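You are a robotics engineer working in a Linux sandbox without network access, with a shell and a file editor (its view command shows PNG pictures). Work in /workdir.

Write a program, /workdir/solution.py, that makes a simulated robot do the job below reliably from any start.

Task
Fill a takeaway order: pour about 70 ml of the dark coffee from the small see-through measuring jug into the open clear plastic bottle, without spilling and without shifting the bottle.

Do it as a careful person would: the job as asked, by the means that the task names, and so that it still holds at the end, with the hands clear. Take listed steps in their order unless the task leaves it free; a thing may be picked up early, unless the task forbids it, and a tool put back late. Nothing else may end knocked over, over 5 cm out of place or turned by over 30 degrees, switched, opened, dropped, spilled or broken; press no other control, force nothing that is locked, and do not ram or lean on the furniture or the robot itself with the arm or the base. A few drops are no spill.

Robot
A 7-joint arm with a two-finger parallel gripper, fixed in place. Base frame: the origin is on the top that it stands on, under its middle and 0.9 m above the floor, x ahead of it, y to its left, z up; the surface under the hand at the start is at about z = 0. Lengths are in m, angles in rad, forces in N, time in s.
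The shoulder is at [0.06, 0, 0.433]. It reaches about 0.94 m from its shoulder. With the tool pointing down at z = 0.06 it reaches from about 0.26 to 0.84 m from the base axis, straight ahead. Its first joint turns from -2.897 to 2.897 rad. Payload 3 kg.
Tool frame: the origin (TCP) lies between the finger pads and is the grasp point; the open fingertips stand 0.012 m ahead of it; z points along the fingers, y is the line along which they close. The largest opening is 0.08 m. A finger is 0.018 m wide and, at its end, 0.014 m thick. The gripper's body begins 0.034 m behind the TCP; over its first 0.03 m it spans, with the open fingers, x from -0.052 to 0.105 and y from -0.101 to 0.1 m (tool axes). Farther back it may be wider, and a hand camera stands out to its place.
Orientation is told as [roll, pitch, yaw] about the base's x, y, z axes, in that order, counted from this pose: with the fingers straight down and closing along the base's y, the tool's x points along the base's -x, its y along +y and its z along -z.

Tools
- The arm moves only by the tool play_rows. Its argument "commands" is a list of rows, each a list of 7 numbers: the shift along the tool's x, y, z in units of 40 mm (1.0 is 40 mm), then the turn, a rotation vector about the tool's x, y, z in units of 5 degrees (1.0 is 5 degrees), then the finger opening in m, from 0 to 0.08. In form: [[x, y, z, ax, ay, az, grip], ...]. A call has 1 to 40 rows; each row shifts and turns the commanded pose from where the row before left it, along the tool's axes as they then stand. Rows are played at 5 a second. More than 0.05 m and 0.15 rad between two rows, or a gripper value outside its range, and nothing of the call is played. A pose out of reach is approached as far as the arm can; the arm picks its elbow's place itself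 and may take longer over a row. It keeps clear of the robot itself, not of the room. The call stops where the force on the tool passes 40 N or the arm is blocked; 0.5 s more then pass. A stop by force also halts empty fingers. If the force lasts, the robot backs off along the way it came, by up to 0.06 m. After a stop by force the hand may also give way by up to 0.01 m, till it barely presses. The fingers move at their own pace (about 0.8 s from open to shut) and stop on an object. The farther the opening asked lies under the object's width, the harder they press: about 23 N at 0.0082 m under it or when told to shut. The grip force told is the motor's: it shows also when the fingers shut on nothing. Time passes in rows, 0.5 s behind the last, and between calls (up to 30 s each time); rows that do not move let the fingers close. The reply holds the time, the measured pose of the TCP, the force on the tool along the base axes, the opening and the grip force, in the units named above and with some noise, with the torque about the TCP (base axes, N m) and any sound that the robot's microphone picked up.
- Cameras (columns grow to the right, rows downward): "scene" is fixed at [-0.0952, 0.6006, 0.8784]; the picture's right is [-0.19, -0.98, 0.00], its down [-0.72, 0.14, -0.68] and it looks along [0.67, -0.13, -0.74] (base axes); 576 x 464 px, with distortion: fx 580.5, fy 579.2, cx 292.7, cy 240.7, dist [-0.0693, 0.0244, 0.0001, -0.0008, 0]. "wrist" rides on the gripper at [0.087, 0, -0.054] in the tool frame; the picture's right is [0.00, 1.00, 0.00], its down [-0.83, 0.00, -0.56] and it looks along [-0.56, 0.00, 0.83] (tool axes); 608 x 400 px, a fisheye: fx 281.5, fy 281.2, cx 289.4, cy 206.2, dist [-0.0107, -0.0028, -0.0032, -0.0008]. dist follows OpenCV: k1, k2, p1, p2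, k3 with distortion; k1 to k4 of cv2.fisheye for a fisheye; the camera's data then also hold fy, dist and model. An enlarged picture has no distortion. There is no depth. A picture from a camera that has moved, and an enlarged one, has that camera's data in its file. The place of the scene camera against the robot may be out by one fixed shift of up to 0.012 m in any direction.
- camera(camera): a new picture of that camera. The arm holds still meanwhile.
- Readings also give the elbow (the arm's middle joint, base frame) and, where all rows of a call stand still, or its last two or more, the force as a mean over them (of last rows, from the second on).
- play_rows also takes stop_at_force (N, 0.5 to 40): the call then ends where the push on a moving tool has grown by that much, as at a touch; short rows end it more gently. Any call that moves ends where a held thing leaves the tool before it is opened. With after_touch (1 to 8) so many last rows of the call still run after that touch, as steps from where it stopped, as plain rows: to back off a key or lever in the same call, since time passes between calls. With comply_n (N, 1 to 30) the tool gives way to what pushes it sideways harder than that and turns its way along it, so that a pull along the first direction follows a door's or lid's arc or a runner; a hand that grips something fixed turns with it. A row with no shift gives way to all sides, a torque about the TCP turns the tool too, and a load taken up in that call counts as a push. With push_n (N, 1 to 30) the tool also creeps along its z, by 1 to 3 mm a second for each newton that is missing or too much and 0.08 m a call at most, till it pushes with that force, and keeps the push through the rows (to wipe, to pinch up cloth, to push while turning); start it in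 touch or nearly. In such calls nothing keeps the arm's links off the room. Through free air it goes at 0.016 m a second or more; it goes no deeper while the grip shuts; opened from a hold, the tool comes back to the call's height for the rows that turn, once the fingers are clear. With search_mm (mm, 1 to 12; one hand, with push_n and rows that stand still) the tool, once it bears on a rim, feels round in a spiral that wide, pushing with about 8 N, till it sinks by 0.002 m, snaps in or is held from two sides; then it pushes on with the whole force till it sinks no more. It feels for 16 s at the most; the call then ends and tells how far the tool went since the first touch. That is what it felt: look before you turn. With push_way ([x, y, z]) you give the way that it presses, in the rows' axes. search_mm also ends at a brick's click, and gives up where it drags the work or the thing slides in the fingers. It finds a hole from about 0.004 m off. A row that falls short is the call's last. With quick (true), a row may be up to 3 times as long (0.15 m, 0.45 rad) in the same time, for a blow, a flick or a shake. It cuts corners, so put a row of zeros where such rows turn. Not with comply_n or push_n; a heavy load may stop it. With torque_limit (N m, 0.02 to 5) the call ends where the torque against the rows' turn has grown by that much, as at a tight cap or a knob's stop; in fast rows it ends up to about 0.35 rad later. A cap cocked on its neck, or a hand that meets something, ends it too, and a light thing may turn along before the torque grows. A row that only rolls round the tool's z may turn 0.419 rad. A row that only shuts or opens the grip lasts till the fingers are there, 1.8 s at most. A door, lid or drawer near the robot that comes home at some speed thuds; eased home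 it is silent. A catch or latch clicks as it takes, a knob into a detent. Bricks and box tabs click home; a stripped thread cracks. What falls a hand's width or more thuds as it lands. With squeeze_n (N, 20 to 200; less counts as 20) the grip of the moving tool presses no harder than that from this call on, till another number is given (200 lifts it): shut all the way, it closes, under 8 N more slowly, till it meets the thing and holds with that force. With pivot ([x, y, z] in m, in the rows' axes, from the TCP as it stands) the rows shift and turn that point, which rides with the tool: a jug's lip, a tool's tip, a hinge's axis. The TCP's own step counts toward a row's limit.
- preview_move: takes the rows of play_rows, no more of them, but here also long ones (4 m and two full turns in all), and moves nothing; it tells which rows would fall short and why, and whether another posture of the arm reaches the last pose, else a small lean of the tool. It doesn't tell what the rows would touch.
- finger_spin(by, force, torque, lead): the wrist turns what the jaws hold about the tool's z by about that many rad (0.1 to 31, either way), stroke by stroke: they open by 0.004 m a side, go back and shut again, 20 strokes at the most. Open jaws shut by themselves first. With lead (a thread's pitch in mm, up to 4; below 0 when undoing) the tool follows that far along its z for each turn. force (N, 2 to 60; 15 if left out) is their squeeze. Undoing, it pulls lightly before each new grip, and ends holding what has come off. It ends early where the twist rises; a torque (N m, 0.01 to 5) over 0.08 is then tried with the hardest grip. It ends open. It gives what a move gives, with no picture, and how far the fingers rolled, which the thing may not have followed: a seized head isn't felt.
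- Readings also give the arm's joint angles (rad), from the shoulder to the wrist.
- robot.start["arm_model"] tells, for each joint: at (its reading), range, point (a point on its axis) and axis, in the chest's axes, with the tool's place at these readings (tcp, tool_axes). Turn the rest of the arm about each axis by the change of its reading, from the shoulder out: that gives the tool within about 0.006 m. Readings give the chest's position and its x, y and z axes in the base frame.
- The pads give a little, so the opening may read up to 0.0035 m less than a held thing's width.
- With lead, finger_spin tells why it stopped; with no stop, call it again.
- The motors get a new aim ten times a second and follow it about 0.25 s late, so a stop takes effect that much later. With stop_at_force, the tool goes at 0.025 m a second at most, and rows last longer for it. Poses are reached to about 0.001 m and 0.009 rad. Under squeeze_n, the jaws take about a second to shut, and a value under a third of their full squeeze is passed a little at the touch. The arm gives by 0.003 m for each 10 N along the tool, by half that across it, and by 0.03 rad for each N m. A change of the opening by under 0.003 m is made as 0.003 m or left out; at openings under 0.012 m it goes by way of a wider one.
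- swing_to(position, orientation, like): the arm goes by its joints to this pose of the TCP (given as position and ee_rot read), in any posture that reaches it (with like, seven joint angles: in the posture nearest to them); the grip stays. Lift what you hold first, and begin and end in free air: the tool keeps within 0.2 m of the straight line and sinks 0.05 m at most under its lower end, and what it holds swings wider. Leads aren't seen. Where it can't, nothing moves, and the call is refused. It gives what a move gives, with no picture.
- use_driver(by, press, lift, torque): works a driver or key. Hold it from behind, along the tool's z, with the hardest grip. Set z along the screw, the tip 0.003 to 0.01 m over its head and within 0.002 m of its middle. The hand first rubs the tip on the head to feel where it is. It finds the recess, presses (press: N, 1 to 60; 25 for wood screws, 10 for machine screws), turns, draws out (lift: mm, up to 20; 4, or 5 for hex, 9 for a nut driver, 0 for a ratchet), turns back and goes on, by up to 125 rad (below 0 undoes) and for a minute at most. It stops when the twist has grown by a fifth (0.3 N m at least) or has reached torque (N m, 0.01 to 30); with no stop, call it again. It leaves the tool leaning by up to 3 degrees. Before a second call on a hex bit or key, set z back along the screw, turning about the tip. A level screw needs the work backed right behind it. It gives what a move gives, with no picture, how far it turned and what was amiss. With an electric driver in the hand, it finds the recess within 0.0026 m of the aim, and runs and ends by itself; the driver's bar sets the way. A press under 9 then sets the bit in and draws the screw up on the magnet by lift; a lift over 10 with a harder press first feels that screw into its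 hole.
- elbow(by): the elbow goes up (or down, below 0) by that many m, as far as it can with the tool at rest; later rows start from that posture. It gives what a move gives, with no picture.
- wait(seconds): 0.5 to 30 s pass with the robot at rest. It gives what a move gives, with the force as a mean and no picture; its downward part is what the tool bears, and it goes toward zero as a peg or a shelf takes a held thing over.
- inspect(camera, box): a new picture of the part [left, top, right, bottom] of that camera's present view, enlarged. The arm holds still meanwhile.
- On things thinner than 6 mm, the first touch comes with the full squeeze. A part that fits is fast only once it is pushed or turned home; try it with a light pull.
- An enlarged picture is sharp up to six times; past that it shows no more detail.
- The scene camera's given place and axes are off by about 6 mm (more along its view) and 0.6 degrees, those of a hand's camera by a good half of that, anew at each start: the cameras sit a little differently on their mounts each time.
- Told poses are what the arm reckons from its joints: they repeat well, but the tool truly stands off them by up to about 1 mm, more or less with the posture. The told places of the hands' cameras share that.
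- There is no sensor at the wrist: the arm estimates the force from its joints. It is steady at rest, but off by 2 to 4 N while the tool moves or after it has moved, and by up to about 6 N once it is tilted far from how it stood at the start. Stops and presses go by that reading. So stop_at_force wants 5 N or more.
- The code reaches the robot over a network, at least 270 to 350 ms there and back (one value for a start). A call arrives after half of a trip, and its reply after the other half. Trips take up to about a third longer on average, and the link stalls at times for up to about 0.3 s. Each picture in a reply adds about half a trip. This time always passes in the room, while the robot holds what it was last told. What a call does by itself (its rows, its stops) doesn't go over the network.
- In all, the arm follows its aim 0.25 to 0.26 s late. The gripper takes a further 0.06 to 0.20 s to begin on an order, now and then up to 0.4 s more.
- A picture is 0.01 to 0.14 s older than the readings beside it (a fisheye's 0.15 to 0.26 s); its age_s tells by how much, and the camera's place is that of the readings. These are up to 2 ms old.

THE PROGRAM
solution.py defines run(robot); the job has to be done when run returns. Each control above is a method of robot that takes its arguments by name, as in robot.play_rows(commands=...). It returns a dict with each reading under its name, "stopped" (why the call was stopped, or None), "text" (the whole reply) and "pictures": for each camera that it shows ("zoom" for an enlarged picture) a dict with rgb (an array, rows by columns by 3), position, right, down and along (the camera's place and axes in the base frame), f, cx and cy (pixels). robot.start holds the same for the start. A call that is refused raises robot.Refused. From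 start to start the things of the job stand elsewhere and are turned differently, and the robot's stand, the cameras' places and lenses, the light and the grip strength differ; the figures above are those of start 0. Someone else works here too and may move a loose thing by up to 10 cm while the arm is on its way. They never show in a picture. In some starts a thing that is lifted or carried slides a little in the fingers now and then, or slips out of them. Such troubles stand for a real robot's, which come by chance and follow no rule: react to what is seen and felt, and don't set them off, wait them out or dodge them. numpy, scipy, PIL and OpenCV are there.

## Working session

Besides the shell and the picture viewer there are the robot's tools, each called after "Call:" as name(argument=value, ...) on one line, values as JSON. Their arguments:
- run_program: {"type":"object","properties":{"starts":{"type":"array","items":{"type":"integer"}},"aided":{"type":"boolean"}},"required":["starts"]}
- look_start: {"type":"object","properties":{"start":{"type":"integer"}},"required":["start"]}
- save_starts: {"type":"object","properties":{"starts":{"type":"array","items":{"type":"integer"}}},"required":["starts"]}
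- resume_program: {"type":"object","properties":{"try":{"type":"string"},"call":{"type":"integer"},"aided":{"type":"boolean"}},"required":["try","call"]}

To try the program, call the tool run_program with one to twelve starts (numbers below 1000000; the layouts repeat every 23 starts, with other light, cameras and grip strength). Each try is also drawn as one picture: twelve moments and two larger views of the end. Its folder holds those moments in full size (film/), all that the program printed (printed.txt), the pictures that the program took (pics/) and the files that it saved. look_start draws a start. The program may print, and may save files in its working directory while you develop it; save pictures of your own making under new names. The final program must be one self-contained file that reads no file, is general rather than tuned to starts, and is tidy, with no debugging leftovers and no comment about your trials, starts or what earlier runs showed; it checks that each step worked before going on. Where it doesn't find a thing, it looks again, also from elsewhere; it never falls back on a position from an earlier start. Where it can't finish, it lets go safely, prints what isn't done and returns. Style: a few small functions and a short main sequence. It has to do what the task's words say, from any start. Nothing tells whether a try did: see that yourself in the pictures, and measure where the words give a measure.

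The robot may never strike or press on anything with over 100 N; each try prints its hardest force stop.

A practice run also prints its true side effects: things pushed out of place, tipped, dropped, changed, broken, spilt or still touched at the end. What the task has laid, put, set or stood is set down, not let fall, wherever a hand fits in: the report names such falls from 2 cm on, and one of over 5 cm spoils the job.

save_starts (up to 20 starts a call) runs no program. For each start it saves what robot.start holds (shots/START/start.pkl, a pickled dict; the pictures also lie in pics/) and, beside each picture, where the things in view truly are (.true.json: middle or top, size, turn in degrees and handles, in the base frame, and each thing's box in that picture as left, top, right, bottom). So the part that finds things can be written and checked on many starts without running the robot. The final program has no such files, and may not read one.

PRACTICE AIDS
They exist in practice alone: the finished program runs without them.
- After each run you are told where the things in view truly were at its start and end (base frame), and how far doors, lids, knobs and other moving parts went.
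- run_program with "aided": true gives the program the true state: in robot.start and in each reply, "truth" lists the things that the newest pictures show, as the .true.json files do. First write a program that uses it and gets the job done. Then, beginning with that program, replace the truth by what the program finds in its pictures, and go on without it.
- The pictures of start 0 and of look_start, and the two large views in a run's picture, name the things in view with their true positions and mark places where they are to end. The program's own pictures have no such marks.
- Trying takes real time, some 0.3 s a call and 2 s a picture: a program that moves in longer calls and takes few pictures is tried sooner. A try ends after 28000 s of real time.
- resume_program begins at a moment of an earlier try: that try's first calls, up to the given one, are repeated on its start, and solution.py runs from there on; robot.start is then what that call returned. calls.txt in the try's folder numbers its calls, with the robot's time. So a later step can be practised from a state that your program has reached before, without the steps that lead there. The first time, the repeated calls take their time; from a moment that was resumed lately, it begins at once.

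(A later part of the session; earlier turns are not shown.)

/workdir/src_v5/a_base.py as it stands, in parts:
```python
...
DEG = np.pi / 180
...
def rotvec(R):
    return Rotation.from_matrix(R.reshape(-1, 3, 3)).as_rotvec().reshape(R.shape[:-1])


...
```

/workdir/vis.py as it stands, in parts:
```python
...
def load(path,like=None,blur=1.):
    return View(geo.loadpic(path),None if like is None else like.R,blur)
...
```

Call:
run_program(starts=[1016,20,245,239,231,1013], aided=true)

```text
start 1016: the program ran to its end; ended at 199 s after 116 calls; force stops 0; side effects: none; picture: runs/045_start1016/film.png
truly, at the start (base frame, m): measuring jug middle [0.189, 0.581, 0.061], turned 133.0 degrees; takeaway bottle middle [0.443, 0.538, 0.084], turned 73.0 degrees; waffle heat dial middle [0.182, 0.281, 0.064], turned to 0.0 degrees (shut 0.0, open 210.0)
truly, at the end (base frame, m): measuring jug middle [0.189, 0.581, 0.061], turned 134.0 degrees; takeaway bottle middle [0.443, 0.538, 0.084], turned 73.0 degrees; waffle iron lid middle [0.361, 0.182, 0.227], turned to -0.0 degrees (shut 0.0, open 86.0)
truly, parts that move: waffle heat dial turns from 0 (shut) to 210 (open) degrees: 0 at the start, 0 to 0 on the way, 0 at the end; waffle iron lid turns from 0 (shut) to 86 (open) degrees: -0 at the start, -0 to -0 on the way, -0 at the end; blender speed dial turns from 0 (shut) to 120 (open) degrees: 0 at the start, 0 to 0 on the way, 0 at the end; frothing disc turns from 0 (shut) to 360 (open) degrees: 0 at the start, 0 to 0 on the way, 0 at the end; drive coupling turns from 0 (shut) to 360 (open) degrees: 0 at the start, 0 to 0 on the way, 0 at the end; blender hood turns from 0 (shut) to 98 (open) degrees: -0 at the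 start, -0 to -0 on the way, -0 at the end
t40 pour  [  0. -30.] s18 m35 ml 102
Poured about 77 ml; the jug is back in its place.

start 20: the program ran to its end; ended at 441 s after 238 calls; force stops 0; side effects: none; picture: runs/045_start20/film.png
truly, at the start (base frame, m): measuring jug middle [0.174, 0.49, 0.061], turned -61.0 degrees; takeaway bottle middle [0.194, 0.802, 0.084], turned 21.0 degrees
truly, at the end (base frame, m): measuring jug middle [0.172, 0.492, 0.061], turned -61.0 degrees; takeaway bottle middle [0.194, 0.802, 0.084], turned 21.0 degrees; waffle iron lid middle [0.361, 0.182, 0.227], turned to -0.0 degrees (shut 0.0, open 86.0)
truly, parts that move: waffle iron lid turns from 0 (shut) to 86 (open) degrees: -0 at the start, -0 to -0 on the way, -0 at the end; blender hood turns from 0 (shut) to 98 (open) degrees: -0 at the start, -0 to -0 on the way, -0 at the end; waffle heat dial turns from 0 (shut) to 210 (open) degrees: 0 at the start, 0 to 0 on the way, 0 at the end; top counter unit drawer slides from 0 (shut) to 475 (open) mm: 0 at the start, 0 to 0 on the way, 0 at the end; blender speed dial turns from 0 (shut) to 120 (open) degrees: 0 at the start, 0 to 0 on the way, 0 at the end; pulse key slides from 0 (shut) to 2 (open) mm: -0 at the start, -0 to -0 on the way, -0 at the end; frothing disc turns from 0 (shut) to 360 (open) degrees: 0 at the start, 0 to 0 on the way, 0 at the end; drive coupling turns from 0 (shut) to 360 (open) degrees: 0 at the start, 0 to 0 on the way, 0 at the end
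t42 move rim [160.  -7.] s17 m35 ml 106
t169 pour  [ 21. -50.] s10 m35 ml 108
Looking again, since the jug has slipped in the fingers.
t333 move rim [-127.   -7.] s16 m35 ml 38
Poured about 69 ml; the jug is back in its place.

start 245: the program ran to its end; ended at 309 s after 170 calls; force stops 0; side effects: none; picture: runs/045_start245/film.png
truly, at the start (base frame, m): measuring jug middle [0.483, 0.461, 0.061], turned 40.0 degrees; takeaway bottle middle [0.161, 0.532, 0.084], turned -82.0 degrees
truly, at the end (base frame, m): measuring jug middle [0.49, 0.458, 0.061], turned 45.0 degrees; takeaway bottle middle [0.161, 0.532, 0.084], turned -82.0 degrees; pastry brush middle [0.587, 0.193, 0.319], turned 12.0 degrees; butter lump middle [0.547, 0.129, 0.31], turned -90.0 degrees; steel dish middle [0.552, 0.152, 0.3], turned -90.0 degrees; waffle iron lid middle [0.361, 0.132, 0.227], turned to -0.0 degrees (shut 0.0, open 86.0); waffle iron middle [0.392, 0.132, 0.14], turned -90.0 degrees
truly, parts that move: waffle iron lid turns from 0 (shut) to 86 (open) degrees: -0 at the start, -0 to -0 on the way, -0 at the end; waffle heat dial turns from 0 (shut) to 210 (open) degrees: 0 at the start, 0 to 0 on the way, 0 at the end; blender speed dial turns from 0 (shut) to 120 (open) degrees: 0 at the start, 0 to 0 on the way, 0 at the end; drive coupling turns from 0 (shut) to 360 (open) degrees: 0 at the start, 0 to 0 on the way, 0 at the end; frothing disc turns from 0 (shut) to 360 (open) degrees: 0 at the start, 0 to 0 on the way, 0 at the end; blender hood turns from 0 (shut) to 98 (open) degrees: -0 at the start, -0 to -0 on the way, -0 at the end; pulse key slides from 0 (shut) to 2 (open) mm: -0 at the start, -0 to -0 on the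 way, -0 at the end
t43 pour  [  0. -12.] s14 m29 ml 101
Looking again, since the jug has slipped in the fingers.
t133 pour  [ 0. -7.] s12 m25 ml 101
Poured about 68 ml; the jug is back in its place.

start 239: the program ran to its end; ended at 207 s after 118 calls; force stops 0; side effects: none; picture: runs/045_start239/film.png
truly, at the start (base frame, m): measuring jug middle [0.222, 0.597, 0.061], turned -18.0 degrees; takeaway bottle middle [0.417, 0.635, 0.084], turned -136.0 degrees
truly, at the end (base frame, m): measuring jug middle [0.222, 0.597, 0.061], turned -18.0 degrees; takeaway bottle middle [0.417, 0.635, 0.084], turned -136.0 degrees
truly, parts that move: waffle iron lid turns from 0 (shut) to 86 (open) degrees: -0 at the start, -0 to -0 on the way, -0 at the end; blender hood turns from 0 (shut) to 98 (open) degrees: -0 at the start, -0 to -0 on the way, -0 at the end; waffle heat dial turns from 0 (shut) to 210 (open) degrees: 0 at the start, 0 to 0 on the way, 0 at the end; blender speed dial turns from 0 (shut) to 120 (open) degrees: 0 at the start, 0 to 0 on the way, 0 at the end; frothing disc turns from 0 (shut) to 360 (open) degrees: 0 at the start, 0 to 0 on the way, 0 at the end; pulse key slides from 0 (shut) to 2 (open) mm: -0 at the start, -0 to -0 on the way, -0 at the end
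t40 pour  [  0. -30.] s14 m25 ml 114
Poured about 67 ml; the jug is back in its place.

start 231: the program ran to its end; ended at 215 s after 117 calls; force stops 0; side effects: none; picture: runs/045_start231/film.png
truly, at the start (base frame, m): measuring jug middle [0.366, 0.607, 0.061], turned 106.0 degrees; takeaway bottle middle [0.288, 0.738, 0.084], turned -118.0 degrees; butter lump middle [0.547, 0.229, 0.31], turned -90.0 degrees; pastry brush middle [0.587, 0.293, 0.319], turned 12.0 degrees; steel dish middle [0.552, 0.252, 0.3], turned -90.0 degrees; waffle iron lid middle [0.361, 0.232, 0.227], turned to -0.0 degrees (shut 0.0, open 86.0); waffle iron middle [0.392, 0.232, 0.14], turned -90.0 degrees
truly, at the end (base frame, m): measuring jug middle [0.365, 0.607, 0.061], turned 107.0 degrees; takeaway bottle middle [0.288, 0.738, 0.084], turned -118.0 degrees; waffle iron lid middle [0.361, 0.232, 0.227], turned to -0.0 degrees (shut 0.0, open 86.0); pastry brush middle [0.587, 0.293, 0.319], turned 12.0 degrees; butter lump middle [0.547, 0.229, 0.31], turned -90.0 degrees; steel dish middle [0.552, 0.252, 0.3], turned -90.0 degrees
truly, parts that move: waffle iron lid turns from 0 (shut) to 86 (open) degrees: -0 at the start, -0 to -0 on the way, -0 at the end; waffle heat dial turns from 0 (shut) to 210 (open) degrees: 0 at the start, 0 to 0 on the way, 0 at the end; blender speed dial turns from 0 (shut) to 120 (open) degrees: 0 at the start, 0 to 0 on the way, 0 at the end; frothing disc turns from 0 (shut) to 360 (open) degrees: 0 at the start, 0 to 0 on the way, 0 at the end; blender hood turns from 0 (shut) to 98 (open) degrees: -0 at the start, -0 to -0 on the way, -0 at the end; pulse key slides from 0 (shut) to 2 (open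) mm: -0 at the start, -0 to -0 on the way, -0 at the end
t45 pour  [ 0. -6.] s8 m25 ml 126
Poured about 76 ml; the jug is back in its place.

start 1013: the program ran to its end; ended at 226 s after 120 calls; force stops 0; side effects: none; picture: runs/045_start1013/film.png
truly, at the start (base frame, m): measuring jug middle [0.366, 0.607, 0.061], turned 106.0 degrees; takeaway bottle middle [0.288, 0.738, 0.084], turned -118.0 degrees; butter lump middle [0.547, 0.229, 0.31], turned -90.0 degrees; steel dish middle [0.552, 0.252, 0.3], turned -90.0 degrees; waffle iron lid middle [0.361, 0.232, 0.227], turned to -0.0 degrees (shut 0.0, open 86.0); pastry brush middle [0.587, 0.293, 0.319], turned 12.0 degrees; waffle iron middle [0.392, 0.232, 0.14], turned -90.0 degrees; waffle heat dial middle [0.182, 0.331, 0.064], turned to 0.0 degrees (shut 0.0, open 210.0)
truly, at the end (base frame, m): measuring jug middle [0.365, 0.607, 0.061], turned 108.0 degrees; takeaway bottle middle [0.288, 0.738, 0.084], turned -118.0 degrees; waffle iron lid middle [0.361, 0.232, 0.227], turned to -0.0 degrees (shut 0.0, open 86.0); pastry brush middle [0.587, 0.293, 0.319], turned 12.0 degrees; butter lump middle [0.547, 0.229, 0.31], turned -90.0 degrees; steel dish middle [0.552, 0.252, 0.3], turned -90.0 degrees
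truly, parts that move: waffle iron lid turns from 0 (shut) to 86 (open) degrees: -0 at the start, -0 to -0 on the way, -0 at the end; waffle heat dial turns from 0 (shut) to 210 (open) degrees: 0 at the start, 0 to 0 on the way, 0 at the end; blender speed dial turns from 0 (shut) to 120 (open) degrees: 0 at the start, 0 to 0 on the way, 0 at the end; frothing disc turns from 0 (shut) to 360 (open) degrees: 0 at the start, 0 to 0 on the way, 0 at the end; blender hood turns from 0 (shut) to 98 (open) degrees: -0 at the start, -0 to -0 on the way, -0 at the end; pulse key slides from 0 (shut) to 2 (open) mm: -0 at the start, -0 to -0 on the way, -0 at the end
t44 pour  [ 0. -6.] s8 m25 ml 116
Poured about 75 ml; the jug is back in its place.
```

```bash
cd /workdir; cat v_fin.py; OMP_NUM_THREADS=1 python v_fin.py runs/045_start*; for s in 1016 231 1013 239; do OMP_NUM_THREADS=1 python showlog.py runs/045_start$s | grep -E "tilt (4|5|6|7|8)[0-9]\.|PLAN" | cut -c1-140; echo; done
```

```text
"""independent check of finished runs, from their pictures only"""
from lib import *
def surveys(d):
    files=sorted(f for f in glob.glob(d+'/pics/*.png') if '000_' not in f); seq=[]; last=None
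    for f in files:
        pic=geo.loadpic(f)
        if 'wrist' in f.split('/')[-1]: last=loadv(f); seq.append(('w',last))
        elif 'zoom' in f and norm(np.array(pic['position'])-geo.loadpic(d+'/pics/000_scene.png')['position'])>.02:
            seq.append(('z',f))
    out=[]
    for i in range(len(seq)-5):
        if ''.join(s[0] for s in seq[i:i+6])=='zzwzwz':
            wide=[]; k=i-1
            while k>=0 and seq[k][0]=='w' and abs(seq[k][1].tool[2,3]-seq[i-1][1].tool[2,3])<.01: wide.append(seq[k][1]); k-=1
            if wide: out.append((wide,seq[i][1],seq[i+1][1],loadv(seq[i+3][1],seq[i+2][1]),loadv(seq[i+5][1],seq[i+4][1])))
    return out
def measured(s):
    wide,a,b,c,e=s
    pa=geo.loadpic(a); w=wide[0]
    def tool_for(f):
        p=np.array(geo.loadpic(f)['position']); q=w.place
        ang=bearing(p)-bearing(q); R=turn(ang*UP)
        return View(geo.loadpic(f),frame(p-R@w.tool[:3,:3]@CAM,R@w.tool[:3,:3]))
    a,b=tool_for(a),tool_for(b)
    places,_=likeliest([cues(v) for v in wide])
    sc,q=measure(*places,[a,c],[b,e]); return sc,q,b,e
def disc(v,sc,zs,rs,a):
    """edge strength (dark inside) of level circles"""
    out=np.zeros((len(zs),len(rs)))
    for i,z in enumerate(zs):
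        for j,r in enumerate(rs):
            f=lambda r: v.sample(v.pixels(sc.bottle+keys(r*np.cos(a),r*np.sin(a),z),sc.mount)).mean(-1)
            out[i,j]=np.nanmean(np.clip(f(r+.0007)-f(r-.0007),-.1,.1))
    return out
if __name__=='__main__':
    ims=[];lab=[]
    for d in sys.argv[1:]:
        S=surveys(d); s0,_,_,_=measured(S[0]); sc,q,b,e=measured(S[-1])
        a=np.arctan2(*(b.place-sc.bottle)[1::-1]); zs=np.arange(.015,.05,.00025); rs=np.array([.0289])
        far=disc(b,sc,zs,rs,a+np.pi+np.linspace(-1,1,40))[:,0]; z=zs[far.argmax()]
        print(d[5:],'jug %.0f -> %.0f = %.0f ml;  bottle level %.1f mm = %.0f ml (edge %.3f)'%(s0.ml,sc.ml,s0.ml-sc.ml,z*1000,(z-.004)*2620,far.max()),flush=True)
        top=sc.bottle+BOTTLE_HEIGHT*UP
        for v,half in ((b,.11),(e,.08)):
            im=(255*(v.picture['rgb']/255.)**.55).astype(np.uint8).copy()
            if half>.1:
                for u in v.pixels(sc.bottle+circle(.0289,.004+70/2620)[::3],sc.mount): cv2.circle(im,tuple(map(int,u.round())),0,(0,255,0),-1)
            c=v.pixels(sc.bottle+(.08 if half>.1 else .12)*UP,sc.mount); r=int(v.picture['f']*half/norm(v.place-top))
            ims.append(cv2.resize(cv2.getRectSubPix(im,(2*r,2*r),tuple(map(float,c))),(480,480),interpolation=cv2.INTER_AREA)); lab.append('%s %.0f->%.0f'%(d[5:],s0.ml,sc.ml))
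    mont(ims,'viz/a.png',4 if len(ims)<=12 else 6,scale=1 if len(ims)<=8 else .8 if len(ims)<=12 else .68,labels=lab)
045_start1013 jug 116 -> 41 = 75 ml;  bottle level 33.8 mm = 78 ml (edge 0.098)
045_start1016 jug 102 -> 25 = 77 ml;  bottle level 35.0 mm = 81 ml (edge 0.092)
045_start20 jug 105 -> 37 = 68 ml;  bottle level 32.3 mm = 74 ml (edge 0.096)
045_start231 jug 126 -> 50 = 76 ml;  bottle level 33.5 mm = 77 ml (edge 0.083)
045_start239 jug 114 -> 47 = 67 ml;  bottle level 30.8 mm = 70 ml (edge 0.097)
045_start245 jug 101 -> 33 = 68 ml;  bottle level 30.8 mm = 70 ml (edge 0.100)
PLAN [  0.  -30.2] goal None lift 0.02
#49 t92.2 tilt 45.0/44.6/45 ml 99.3 q0.59 0.93 [ 0.3 -0.   1.3] [-0. -0.  0.] w9.8 dJ [-2.  1. -1.]
#51 t97.8 tilt 65.6/65.9/66 ml 89.5 q0.48 0.91 [ 0.3 -0.   1.3] [-0. -0.  0.] w9.8 dJ [-2.  1. -1.]
#53 t100.4 tilt 66.9/66.7/67 ml 90.2 q0.47 0.92 [ 0.3 -0.   1.3] [-0. -0.  0.] w9.8 dJ [-1.  1. -1.]
#55 t103.0 tilt 68.2/68.2/68 ml 84.2 q0.45 0.90 [ 0.3 -0.   1.3] [-0. -0.  0.] w9.8 dJ [-1.  1. -1.]
#57 t105.5 tilt 69.5/69.7/70 ml 77.7 q0.46 0.91 [ 0.3 -0.   1.3] [-0. -0.  0.] w9.8 dJ [-1.  2. -1.]
#59 t108.1 tilt 70.8/70.4/70 ml 70.4 q0.45 0.88 [ 0.3 -0.   1.3] [-0. -0.  0.] w9.8 dJ [-2.  2. -0.]
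#61 t110.7 tilt 72.1/71.6/73 ml 58.8 q0.43 0.85 [-1.5 -0.3  0.5] [-0.6  0.9 -0.9] w9.8 dJ [-1.  0.  1.]
#63 t113.2 tilt 73.4/73.5/74 ml 47.8 q0.43 0.77 [-1.5 -0.3  0.5] [-0.6  0.9 -0.9] w9.8 dJ [-1.  1.  1.]
#65 t115.7 tilt 74.7/74.6/76 ml 37.3 q0.43 0.90 [-1.5 -0.3  0.5] [-0.6  0.9 -0.9] w9.8 dJ [-1.  1.  1.]
#67 t118.0 tilt 75.7/75.5/76 ml 29.9 q0.44 0.87 [-1.5 -0.3  0.5] [-0.6  0.9 -0.9] w9.8 dJ [-2.  1. -0.]
#69 t120.2 tilt 76.4/76.4/77 ml 25.6 q0.41 0.86 [-1.5 -0.3  0.5] [-0.6  0.9 -0.9] w9.6 dJ [-2.  1.  1.]
#71 t122.3 tilt 77.1/76.9/78 ml 21.0 q0.43 0.85 [-1.5 -0.3  0.5] [-0.6  0.9 -0.9] w9.6 dJ [-1.  1.  1.]
#73 t124.5 tilt 77.8/79.2/79 ml 14.4 q0.45 0.77 [ 0.6 -0.3 -0.2] [-0.7 -0.3 -0.9] w9.6 dJ [-1.  0.  1.]
#75 t129.8 tilt 45.0/46.1/45 ml 22.7 q0.59 0.94 [ 1.1 -0.2 -0.1] [-0.2 -1.   0.4] w9.6 dJ [-1.  1. -0.]

PLAN [ 0.  -5.9] goal None lift 0.02
#57 t107.2 tilt 45.0/45.3/45 ml 122.4 q0.68 0.92 [ 0.8  0.  -0.4] [-0.3 -0.1 -0.3] w9.8 dJ [-1.  0. -0.]
#59 t112.6 tilt 63.2/61.2/63 ml 118.7 q0.64 0.83 [ 0.3 -0.   1.6] [ 0.   1.9 -0.3] w9.8 dJ [-1.  0. -2.]
#61 t115.3 tilt 64.5/64.7/67 ml 114.3 q0.66 0.83 [ 0.3 -0.   1.6] [ 0.   1.9 -0.3] w9.8 dJ [-1.  0. -2.]
#63 t117.9 tilt 65.8/65.6/68 ml 106.1 q0.66 0.77 [ 0.3 -0.   1.6] [ 0.   1.9 -0.3] w9.8 dJ [-1.  0. -2.]
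#65 t120.6 tilt 67.1/65.5/69 ml 93.9 q0.65 0.86 [-0.7 -0.1  3.2] [ 0.2  3.5 -0.3] w9.7 dJ [-1. -0. -3.]
#67 t123.2 tilt 68.4/68.4/72 ml 69.5 q0.65 0.58 [-0.7 -0.1  3.2] [ 0.2  3.5 -0.3] w9.7 dJ [-0. -0. -3.]
#69 t125.8 tilt 69.7/69.9/74 ml 59.6 q0.65 0.86 [-0.7 -0.1  3.2] [ 0.2  3.5 -0.3] w9.7 dJ [-0.  0. -2.]
#71 t128.2 tilt 70.6/70.8/74 ml 48.4 q0.65 0.80 [-0.7 -0.1  3.2] [ 0.2  3.5 -0.3] w9.7 dJ [-1.  0. -3.]
#73 t130.4 tilt 71.3/71.3/75 ml 43.7 q0.65 0.87 [-0.7 -0.1  3.2] [ 0.2  3.5 -0.3] w9.7 dJ [-1. -0. -3.]
#75 t134.9 tilt 45.0/48.7/49 ml 45.1 q0.68 0.93 [ 1.  -0.  -0.8] [-0.  -0.3 -0.2] w9.6 dJ [-1.  0. -0.]

PLAN [ 0.  -5.8] goal None lift 0.02
#56 t110.0 tilt 45.0/44.4/44 ml 113.1 q0.63 0.93 [-0.7 -1.8  0.1] [-0.3 -0.1  0.8] w9.7 dJ [-0.  1.  1.]
#59 t116.1 tilt 64.2/61.7/64 ml 106.0 q0.62 0.79 [-0.8 -1.7  2.4] [-0.3  2.1  1. ] w9.7 dJ [-0.  2. -1.]
#61 t119.0 tilt 65.5/65.6/68 ml 100.5 q0.61 0.57 [-0.8 -1.7  2.4] [-0.3  2.1  1. ] w9.7 dJ [-1.  2. -2.]
#63 t121.7 tilt 66.8/66.9/69 ml 91.0 q0.61 0.85 [-0.8 -1.7  2.4] [-0.3  2.1  1. ] w9.7 dJ [-1.  2. -1.]
#65 t124.5 tilt 68.1/67.8/70 ml 81.9 q0.62 0.70 [-0.8 -1.7  2.4] [-0.3  2.1  1. ] w9.7 dJ [-1.  1. -1.]
#67 t127.1 tilt 69.4/69.8/72 ml 69.4 q0.61 0.83 [-0.8 -1.7  2.4] [-0.3  2.1  1. ] w9.7 dJ [-1.  1. -1.]
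#69 t129.9 tilt 70.7/70.2/72 ml 60.8 q0.61 0.83 [-0.8 -1.7  2.4] [-0.3  2.1  1. ] w9.7 dJ [-0.  1. -1.]
#71 t132.5 tilt 72.0/72.0/74 ml 50.4 q0.61 0.89 [-0.8 -1.7  2.4] [-0.3  2.1  1. ] w9.7 dJ [-0.  1. -1.]
#73 t135.1 tilt 72.8/72.9/75 ml 40.2 q0.61 0.83 [-0.8 -1.7  2.4] [-0.3  2.1  1. ] w9.7 dJ [-0.  1. -2.]
#75 t137.4 tilt 73.5/73.5/76 ml 36.0 q0.61 0.80 [-0.8 -1.7  2.4] [-0.3  2.1  1. ] w9.7 dJ [-1.  1. -1.]
#77 t139.8 tilt 74.2/74.3/77 ml 29.7 q0.61 0.79 [-0.8 -1.7  2.4] [-0.3  2.1  1. ] w9.7 dJ [-1.  2. -1.]
#79 t144.7 tilt 45.0/48.2/47 ml 36.2 q0.64 0.93 [ 0.2 -1.7 -0.8] [-0.2 -0.9  0.8] w9.7 dJ [-1.  1. -0.]

PLAN [  0.  -29.7] goal None lift 0.02
#52 t98.1 tilt 45.0/45.0/45 ml 111.1 q0.67 0.94 [-0.9 -0.  -0.1] [-0.1 -5.3  0.2] w9.8 dJ [ 1. -1.  0.]
#55 t103.9 tilt 64.4/64.3/64 ml 97.3 q0.72 0.91 [-0.9 -0.  -0.1] [-0.1 -5.3  0.2] w9.8 dJ [ 1. -1.  0.]
#57 t106.4 tilt 65.7/65.9/66 ml 96.7 q0.72 0.90 [-0.9 -0.  -0.1] [-0.1 -5.3  0.2] w9.8 dJ [ 1. -1. -0.]
#59 t108.9 tilt 67.0/66.8/67 ml 94.7 q0.71 0.90 [-0.9 -0.  -0.1] [-0.1 -5.3  0.2] w9.8 dJ [ 1. -1. -0.]
#61 t111.4 tilt 68.3/68.3/68 ml 88.3 q0.71 0.91 [-0.9 -0.  -0.1] [-0.1 -5.3  0.2] w9.8 dJ [ 1. -0.  1.]
#63 t113.9 tilt 69.6/69.8/69 ml 79.7 q0.72 0.88 [-0.9 -0.  -0.1] [-0.1 -5.3  0.2] w9.6 dJ [ 1. -1.  0.]
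#65 t116.4 tilt 70.9/70.6/70 ml 72.3 q0.72 0.91 [-0.9 -0.  -0.1] [-0.1 -5.3  0.2] w9.6 dJ [ 1. -1. -0.]
#67 t118.9 tilt 72.2/72.2/72 ml 61.9 q0.71 0.74 [-0.9 -0.  -0.1] [-0.1 -5.3  0.2] w9.6 dJ [ 1. -0.  1.]
#69 t121.4 tilt 73.5/73.7/73 ml 50.0 q0.72 0.89 [-0.9 -0.  -0.1] [-0.1 -5.3  0.2] w9.6 dJ [ 1. -1.  0.]
#71 t123.7 tilt 74.4/74.2/74 ml 43.3 q0.72 0.69 [-0.9 -0.  -0.1] [-0.1 -5.3  0.2] w9.6 dJ [ 1. -0.  0.]
#73 t125.9 tilt 75.1/75.1/75 ml 35.3 q0.72 0.83 [-0.9 -0.  -0.1] [-0.1 -5.3  0.2] w9.6 dJ [ 1. -1.  0.]
#75 t128.0 tilt 75.8/75.7/76 ml 31.9 q0.71 0.88 [-0.9 -0.  -0.1] [-0.1 -5.3  0.2] w9.6 dJ [ 1. -1. -0.]
#77 t132.9 tilt 45.0/45.9/45 ml 43.4 q0.67 0.93 [-0.4 -0.  -0.8] [-0.3 -5.9  0.6] w9.6 dJ [ 1. -1.  1.]
```

```bash
cd /workdir; cat > t_junk.py <<'E'
from lib import *
rows=[]; pours=[]
for d in sorted(glob.glob('runs/0[34]*')):
    try: L=pickle.load(open(d+'/log.pkl','rb'))
    except Exception: continue
    fits=[]; hold=None
    for e in L:
        if e[0]=='plan': hold=None; fits=[]
        if e[0]=='fit' and e[1] in (['rim','coffee'],['rim']): fits.append(e)
        if e[0]=='held':
            if hold is not None and fits:
                a=fits[0]; exp=a[5]@inv(hold); J=a[2]['jug']
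                dd=norm((J-exp)[:3,3])*1000; an=norm(rotvec(J[:3,:3].T@exp[:3,:3]))/DEG
                if a[1]==['rim']: pours.append((a[3][0],dd,an,d[5:]))
                elif len(fits)>1 and fits[-1][3][0]>a[3][0]+.04: rows.append((a[3][0],dd,an,fits[-1][3][0],d[5:]))
                elif a[3][0]<.48: rows.append((a[3][0],dd,an,-fits[-1][3][0],d[5:]))
            hold=e[2]; fits=[]
for r in sorted(rows): print('first %.2f  off %.1f mm %.1f deg  second %.2f %s'%r)
print(len(pours))
for r in sorted(pours)[:25]: print('pour %.2f off %.1f mm %.1f deg %s'%r)
E
OMP_NUM_THREADS=1 python t_junk.py
```

```text
first 0.35  off 33.7 mm 13.9 deg  second 0.48 036_start230
first 0.38  off 38.5 mm 14.8 deg  second 0.58 036_start230
first 0.38  off 36.5 mm 14.8 deg  second 0.61 036_start230
first 0.38  off 20.4 mm 1.6 deg  second 0.74 044_start1012
first 0.39  off 36.4 mm 14.8 deg  second 0.59 036_start230
first 0.40  off 35.7 mm 14.2 deg  second 0.55 036_start230
first 0.42  off 31.8 mm 11.6 deg  second 0.49 036_start230
first 0.44  off 28.5 mm 10.8 deg  second 0.60 036_start230
first 0.45  off 26.9 mm 10.3 deg  second 0.61 036_start230
first 0.45  off 28.9 mm 10.8 deg  second 0.60 036_start230
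first 0.45  off 25.0 mm 10.1 deg  second 0.61 036_start230
first 0.46  off 2.9 mm 3.1 deg  second -0.48 039_start245
first 0.47  off 29.0 mm 8.2 deg  second 0.71 044_start20
first 0.47  off 1.7 mm 1.3 deg  second -0.31 032_start217
first 0.50  off 2.8 mm 1.5 deg  second 0.57 045_start20
first 0.53  off 0.9 mm 0.4 deg  second 0.65 045_start245
411
pour 0.41 off 1.2 mm 0.5 deg 045_start1016
pour 0.43 off 1.2 mm 1.4 deg 045_start1016
pour 0.43 off 2.2 mm 1.1 deg 045_start1016
pour 0.43 off 2.0 mm 1.2 deg 045_start1016
pour 0.43 off 1.6 mm 1.1 deg 045_start1016
pour 0.44 off 0.3 mm 0.2 deg 045_start245
pour 0.44 off 0.6 mm 0.5 deg 045_start245
pour 0.44 off 1.2 mm 1.0 deg 045_start1016
pour 0.45 off 1.1 mm 1.0 deg 044_start1016
pour 0.45 off 0.8 mm 1.2 deg 045_start1016
pour 0.45 off 0.8 mm 0.8 deg 045_start1016
pour 0.45 off 1.1 mm 0.8 deg 045_start1016
pour 0.45 off 0.8 mm 1.0 deg 045_start245
pour 0.45 off 0.4 mm 0.6 deg 045_start245
pour 0.46 off 0.5 mm 0.2 deg 045_start245
pour 0.46 off 0.7 mm 0.3 deg 045_start1016
pour 0.46 off 0.9 mm 0.7 deg 045_start245
pour 0.46 off 1.1 mm 0.2 deg 039_start245
pour 0.47 off 1.0 mm 0.4 deg 045_start245
pour 0.47 off 0.8 mm 0.3 deg 045_start245
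pour 0.47 off 0.7 mm 0.5 deg 045_start1016
pour 0.48 off 1.3 mm 0.4 deg 045_start245
pour 0.48 off 2.6 mm 1.4 deg 045_start1016
pour 0.48 off 0.3 mm 0.6 deg 039_start245
pour 0.48 off 1.6 mm 1.0 deg 039_start242
```

```bash
cd /workdir; OMP_NUM_THREADS=1 python showlog.py runs/045_start245 | cut -c1-150 | head -24; OMP_NUM_THREADS=1 python showlog.py runs/045_start20 | cut -c1-150 | sed -n 8,45p; cat v_n.py
```

```text
PLAN [  0.  -11.8] goal None lift 0.02
     way m35
#39 t74.3 tilt 0.0/0.7/0 ml 98.7 q0.54 0.92 [-0.1  0.5  0.6] [-0.4  0.9 -0.2] w9.9 dJ [-1. -0. -1.]     way m35
#42 t79.8 tilt 0.0/23.8/1 ml 95.6 q0.65 0.38 [-19.    0.1  88.4] [ -4.2 -22.7  -1.5] w9.9 dJ [  14.   15. -108.]     way m-16     way m-18
PLAN [ 0.  -6.7] goal None lift 0.02
     way m29
#86 t161.0 tilt 0.0/0.7/0 ml 98.8 q0.57 0.93 [-1.7  0.   1.6] [-0.3  0.8 -0.2] w9.9 dJ [-0.  0. -1.]     way m30
#89 t163.5 tilt 0.0/0.2/1 ml 99.2 q0.57 0.93 [-1.2  0.   1.1] [-0.4  0.6  0. ] w9.9 dJ [ 0. -0. -1.]     way m35
#92 t172.3 tilt 0.0/1.1/1 ml 99.4 q0.61 0.93 [-0.4 -0.   0.5] [-0.4 -0.3 -1. ] w9.9 dJ [0. 0. 0.]     way m35
#95 t177.8 tilt 0.1/0.7/0 ml 98.5 q0.56 0.93 [ 0.  -0.1  0.7] [-0.7 -0.3 -1.4] w9.9 dJ [ 1. -0. -1.]     way m35
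#98 t181.3 tilt 1.0/1.5/1 ml 98.4 q0.55 0.93 [ 0.8 -0.  -0.5] [-0.4 -1.  -1.1] w9.9 dJ [ 1. -1.  0.]     way m27
#101 t188.4 tilt 45.0/43.3/44 ml 100.4 q0.53 0.93 [-1.8 -0.   1.9] [-0.3  0.9 -0.9] w9.9 dJ [ 0.  1. -1.]
#104 t197.3 tilt 65.5/65.5/67 ml 86.1 q0.49 0.88 [-1.8 -0.   1.9] [-0.3  0.9 -0.9] w9.9 dJ [-0.  1. -0.]
#106 t199.9 tilt 66.8/67.0/68 ml 82.3 q0.47 0.89 [-1.8 -0.   1.9] [-0.3  0.9 -0.9] w9.9 dJ [-0.  1. -0.]
#108 t202.4 tilt 68.1/68.0/69 ml 80.4 q0.50 0.88 [-1.8 -0.   1.9] [-0.3  0.9 -0.9] w9.9 dJ [-0.  1. -0.]
#110 t205.0 tilt 69.4/69.6/71 ml 72.8 q0.47 0.86 [-1.8 -0.   1.9] [-0.3  0.9 -0.9] w9.6 dJ [ 0.  1. -0.]
#112 t207.6 tilt 70.7/71.3/72 ml 64.2 q0.48 0.84 [-0.1  0.1  2. ] [-0.3  0.5 -0.7] w9.6 dJ [-1.  1. -2.]
#114 t210.3 tilt 72.0/71.7/73 ml 56.3 q0.44 0.79 [-0.1  0.1  2. ] [-0.3  0.5 -0.7] w9.6 dJ [ 0.  1. -2.]
#116 t212.9 tilt 73.3/73.4/74 ml 48.6 q0.49 0.82 [-0.1  0.1  2. ] [-0.3  0.5 -0.7] w9.6 dJ [-1.  0. -1.]
#118 t215.4 tilt 74.6/74.6/76 ml 38.5 q0.46 0.56 [-0.1  0.1  2. ] [-0.3  0.5 -0.7] w9.6 dJ [-0.  1. -2.]
#120 t217.8 tilt 75.6/75.7/77 ml 31.0 q0.45 0.69 [-0.1  0.1  2. ] [-0.3  0.5 -0.7] w9.6 dJ [-0.  1. -2.]
#122 t220.0 tilt 76.3/76.3/77 ml 25.8 q0.45 0.64 [-0.1  0.1  2. ] [-0.3  0.5 -0.7] w9.6 dJ [ 0.  0. -2.]
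#124 t222.2 tilt 77.0/77.2/78 ml 22.0 q0.44 0.56 [-0.1  0.1  2. ] [-0.3  0.5 -0.7] w9.6 dJ [-1.  0. -1.]
#51 t116.2 tilt 0.0/1.3/1 ml 111.5 q0.64 0.47 [-2.8 -1.7  1.6] [-5.1  0.8  5.3] w4.1 dJ [-2. -3. -2.]     way m35     way m35
PLAN [ 20.8 -50.2] goal None lift 0.02
     way m35
#98 t200.0 tilt 0.0/0.7/0 ml 103.8 q0.73 0.72 [-0.7 -0.   0.3] [-0.9  0.3 -0.3] w9.6 dJ [ 1. -0. -1.]     way m35
#101 t202.5 tilt 0.0/0.3/1 ml 104.1 q0.73 0.72 [-0.6 -0.   0.3] [-0.9  0.2 -0.3] w9.6 dJ [1. 0. 0.]     way m35
#104 t207.3 tilt 0.1/2.4/3 ml 104.1 q0.72 0.66 [-0.6 -0.1 -0. ] [ 0.4 -2.1 -0.9] w9.6 dJ [-0. -0. -1.]     way m35
#107 t212.4 tilt 0.1/0.4/0 ml 103.9 q0.71 0.66 [-0.7 -0.1  0.1] [ 0.1 -2.1 -1.2] w9.6 dJ [ 0.  0. -1.]     way m35
#110 t215.8 tilt 0.5/4.0/4 ml 108.8 q0.71 0.60 [ 0.3 -0.3 -0.8] [ 1.5 -5.7 -1.7] w9.6 dJ [-1. -0.  0.]     way m35
#113 t223.2 tilt 45.0/47.9/46 ml 101.7 q0.61 0.80 [ 0.3 -0.3 -0. ] [ 1.4 -8.9 -1.5] w9.6 dJ [-0.  0.  0.]
#115 t228.9 tilt 65.4/65.3/64 ml 83.9 q0.63 0.76 [ 0.3 -0.3 -0. ] [ 1.4 -8.9 -1.5] w9.6 dJ [-0.  0. -0.]
#117 t231.4 tilt 66.7/66.8/65 ml 84.1 q0.63 0.83 [ 0.3 -0.3 -0. ] [ 1.4 -8.9 -1.5] w9.6 dJ [-1.  0. -0.]
#119 t234.0 tilt 68.0/67.9/67 ml 83.1 q0.63 0.82 [ 0.3 -0.3 -0. ] [ 1.4 -8.9 -1.5] w9.6 dJ [0. 0. 0.]
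#121 t236.5 tilt 69.3/69.3/68 ml 80.7 q0.63 0.78 [ 0.3 -0.3 -0. ] [ 1.4 -8.9 -1.5] w9.6 dJ [-0. -0.  0.]
#123 t239.0 tilt 70.6/70.7/69 ml 73.6 q0.63 0.74 [ 0.3 -0.3 -0. ] [ 1.4 -8.9 -1.5] w9.4 dJ [-1. -0. -1.]
#125 t241.5 tilt 71.9/71.4/70 ml 66.4 q0.63 0.79 [ 0.3 -0.3 -0. ] [ 1.4 -8.9 -1.5] w9.4 dJ [ 0. -0. -1.]
#127 t244.1 tilt 73.2/73.6/72 ml 53.1 q0.61 0.76 [ 0.3 -0.3 -0. ] [ 1.4 -8.9 -1.5] w9.4 dJ [-0. -0.  0.]
#129 t246.6 tilt 74.5/74.4/73 ml 48.7 q0.64 0.72 [ 0.3 -0.3 -0. ] [ 1.4 -8.9 -1.5] w9.4 dJ [ 1. -0.  0.]
#131 t249.2 tilt 75.8/75.9/75 ml 37.6 q0.64 0.77 [ 0.3 -0.3 -0. ] [ 1.4 -8.9 -1.5] w9.4 dJ [-0. -0.  0.]
#133 t251.3 tilt 76.5/76.5/75 ml 30.5 q0.64 0.74 [ 0.3 -0.3 -0. ] [ 1.4 -8.9 -1.5] w9.4 dJ [-0. -0.  0.]
#135 t253.4 tilt 77.2/77.0/76 ml 28.2 q0.64 0.74 [ 0.3 -0.3 -0. ] [ 1.4 -8.9 -1.5] w9.4 dJ [-1. -0.  0.]
#137 t255.6 tilt 77.9/78.4/77 ml 27.3 q0.64 0.73 [ 0.3 -0.3 -0. ] [ 1.4 -8.9 -1.5] w9.1 dJ [-0. -1. -1.]
#139 t257.7 tilt 78.6/78.3/77 ml 21.6 q0.64 0.71 [ 0.3 -0.3 -0. ] [ 1.4 -8.9 -1.5] w9.1 dJ [-1.  0. -0.]
#141 t262.8 tilt 45.0/44.5/44 ml 30.6 q0.62 0.88 [-0.6 -0.4  0.5] [ 1.5 -8.3 -1.9] w9.1 dJ [-1.  1. -1.]
#144 t271.6 tilt 0.1/3.0/2 ml 42.1 q0.69 0.50 [ 0.6 -0.4 -1.1] [  2.  -11.3  -2. ] w9.1 dJ [-1. -0.  1.]
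#146 t276.2 tilt 0.1/0.4/1 ml 44.0 q0.73 0.50 [ 0.5 -0.4 -1.7] [  1.8 -11.5  -1.7] w9.1 dJ [-1. -1.  1.]
#148 t280.7 tilt 0.0/0.5/1 ml 46.4 q0.70 0.53 [ 0.8 -0.4 -2.1] [  1.9 -11.8  -1.8] w9.1 dJ [-2. -0.  1.]     way m35     way m32
PLAN [-127.1   -6.9] goal [0.2 0.5 0.  2.1 0. ] lift 0.02
     way m31
#193 t361.7 tilt 0.0/3.1/3 ml 48.0 q0.58 0.52 [3.9 0.  3. ] [4.5 0.8 0.6] w4.3 dJ [-3.  1. -3.]     way m31
#196 t364.6 tilt 0.0/0.4/1 ml 48.0 q0.59 0.51 [ 3.4 -0.4  3.1] [4.9 1.  0.4] w4.3 dJ [-3.  1. -2.]     way m35
#199 t372.4 tilt 0.0/4.0/2 ml 56.9 q0.55 0.65 [-0.2  1.4  5.4] [ 6.   5.3 -1.2] w4.3 dJ [-3. -2. -6.]     way m35
#202 t383.2 tilt 0.0/1.2/2 ml 47.7 q0.57 0.63 [ 0.3 -0.3  2.1] [ 5.3  4.3 -3.2] w4.3 dJ [ 1. -2. -2.]     way m35
#205 t388.4 tilt 0.0/0.1/1 ml 46.9 q0.57 0.63 [-0.3 -0.2  2.2] [ 5.3  4.2 -3.1] w4.3 dJ [ 1. -3. -2.]     way m35     way m35
from lib import *
d=sys.argv[1]; ns=[int(a) for a in sys.argv[2:]]; ims=[];lab=[]
for o in all_views(d):
    if o['n'] in ns:
        v=vw(o); im=draw(v,o.get('scene'),parts=('neck',) if o.get('parts')==['neck'] else ('rim','handle','coffee','neck'),k=(1.25 if len(ns)<=4 else 1) if v.fisheye else 500/v.image.shape[0]); ims.append(im); lab.append('#%d ml%.0f %s'%(o['n'],o.get('ml',0),np.round(o.get('q',0),2)))
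mont(ims,'viz/a.png',2 if len(ims)<=4 else 3 if len(ims)<=12 else 4,scale=1 if len(ims)<=4 else .85 if len(ims)<=12 else .66,labels=lab)
```

```bash
cd /workdir; OMP_NUM_THREADS=1 python v_n.py runs/045_start245 39 42; cat lib.py | head -80
```

```text
import pickle,time,sys,glob,json,os
import geo; from mont import mont; from trueroom import true_things,true_height
for f in sorted(glob.glob('/workdir/src/[a-f]_*.py')): exec(compile(open(f).read(),f,'exec'))
np.set_printoptions(precision=3,suppress=True,linewidth=150)
CAMAX=np.array([[0,1,0],[-.826,0,-.564],[-.564,0,.826]]).T; CAM=np.array([.087,0,-.054])
def loadv(path,like=None):
    pic=geo.loadpic(path)
    if like is None:
        R=Rotation.from_matrix(np.array([pic['right'],pic['down'],pic['along']]).T@CAMAX.T).as_matrix()
        return View(pic,frame(pic['position']-R@CAM,R))
    return View(pic,like.tool)
def loadrun(d):
    out={}; last=None
    for f in sorted(glob.glob(d+'/pics/*.png')):
        n=f.split('/')[-1][:-4]
        if 'wrist' in n: last=out[n]=loadv(f)
        elif 'zoom' in n: out[n]=loadv(f,last)
    return out
def draw(v,sc=None,parts=('rim','handle','coffee','neck'),k=1.,gain=.6):
    im=cv2.resize((255*(v.pic['rgb']/255.)**gain).astype(np.uint8) if hasattr(v,'pic') else (255*(v.picture['rgb']/255.)**gain).astype(np.uint8),None,fx=k,fy=k)
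    if sc is not None:
      for c,col in zip(parts,[(255,0,0),(0,255,0),(0,160,255),(255,0,255)]):
        for u in (v.pixels(sc.outline(c),sc.mount)+.5)*k-.5:
            if 0<=u[0]<im.shape[1]-1 and 0<=u[1]<im.shape[0]-1: im[int(round(u[1])),int(round(u[0]))]=col
    return im
RUNS={int(d.split('start')[1]):d for d in sorted(glob.glob('/workdir/runs/01[2-4]_start*'))}
def yaw_of(T): return np.arctan2(T[1,0],T[0,0])
def held_views(d):
    """(view, scene, q) for each wrist picture after the plan"""
    L=pickle.load(open(d+'/log.pkl','rb')); files=sorted(f for f in glob.glob(d+'/pics/*.png') if '000_' not in f); out=[]; k=-1; planned=False; truth=None
    for e in L:
        if e[0]=='call':
            if 'position' in e[2]: tool=frame(e[2]['position'],Rotation.from_euler('xyz',e[2]['ee_rot']).as_matrix()@LEVEL)
            if e[1] in('camera','inspect'):
                k+=1; out.append(dict(file=files[k],tool=tool,planned=planned,truth={t['name']:t for t in e[2].get('truth') or []}))
        elif e[0]=='fit': out[-1].update(scene=Scene(**e[2]),q=e[3],ml=e[4])
        elif e[0]=='plan': planned=True
    for o in out: o['view']=View(geo.loadpic(o['file']),o['tool'])
    return out
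def all_views(d):
    """every picture of a logged run with the last fit made on it"""
    L=pickle.load(open(d+'/log.pkl','rb')); files=sorted(f for f in glob.glob(d+'/pics/*.png') if '000_' not in f); out=[]; k=-1; n=0; tool=None; held=False
    for e in L:
        if e[0]=='call':
            n+=1
            if 'position' in e[2]: tool=frame(e[2]['position'],Rotation.from_euler('xyz',e[2]['ee_rot']).as_matrix()@LEVEL)
            if e[1] in('camera','inspect'):
                k+=1; out.append(dict(n=n,file=files[k] if k<len(files) else None,tool=tool,truth={t['name']:t for t in e[2].get('truth') or []}))
        elif e[0]=='fit': out[-1].update(scene=Scene(**e[2]),q=e[3],ml=e[4],parts=e[1])
        elif e[0]=='held': out[-1].update(key=e[1],hold=e[2],t=e[4])
    return out
def vw(o): return View(geo.loadpic(o['file']),o['tool'])
```

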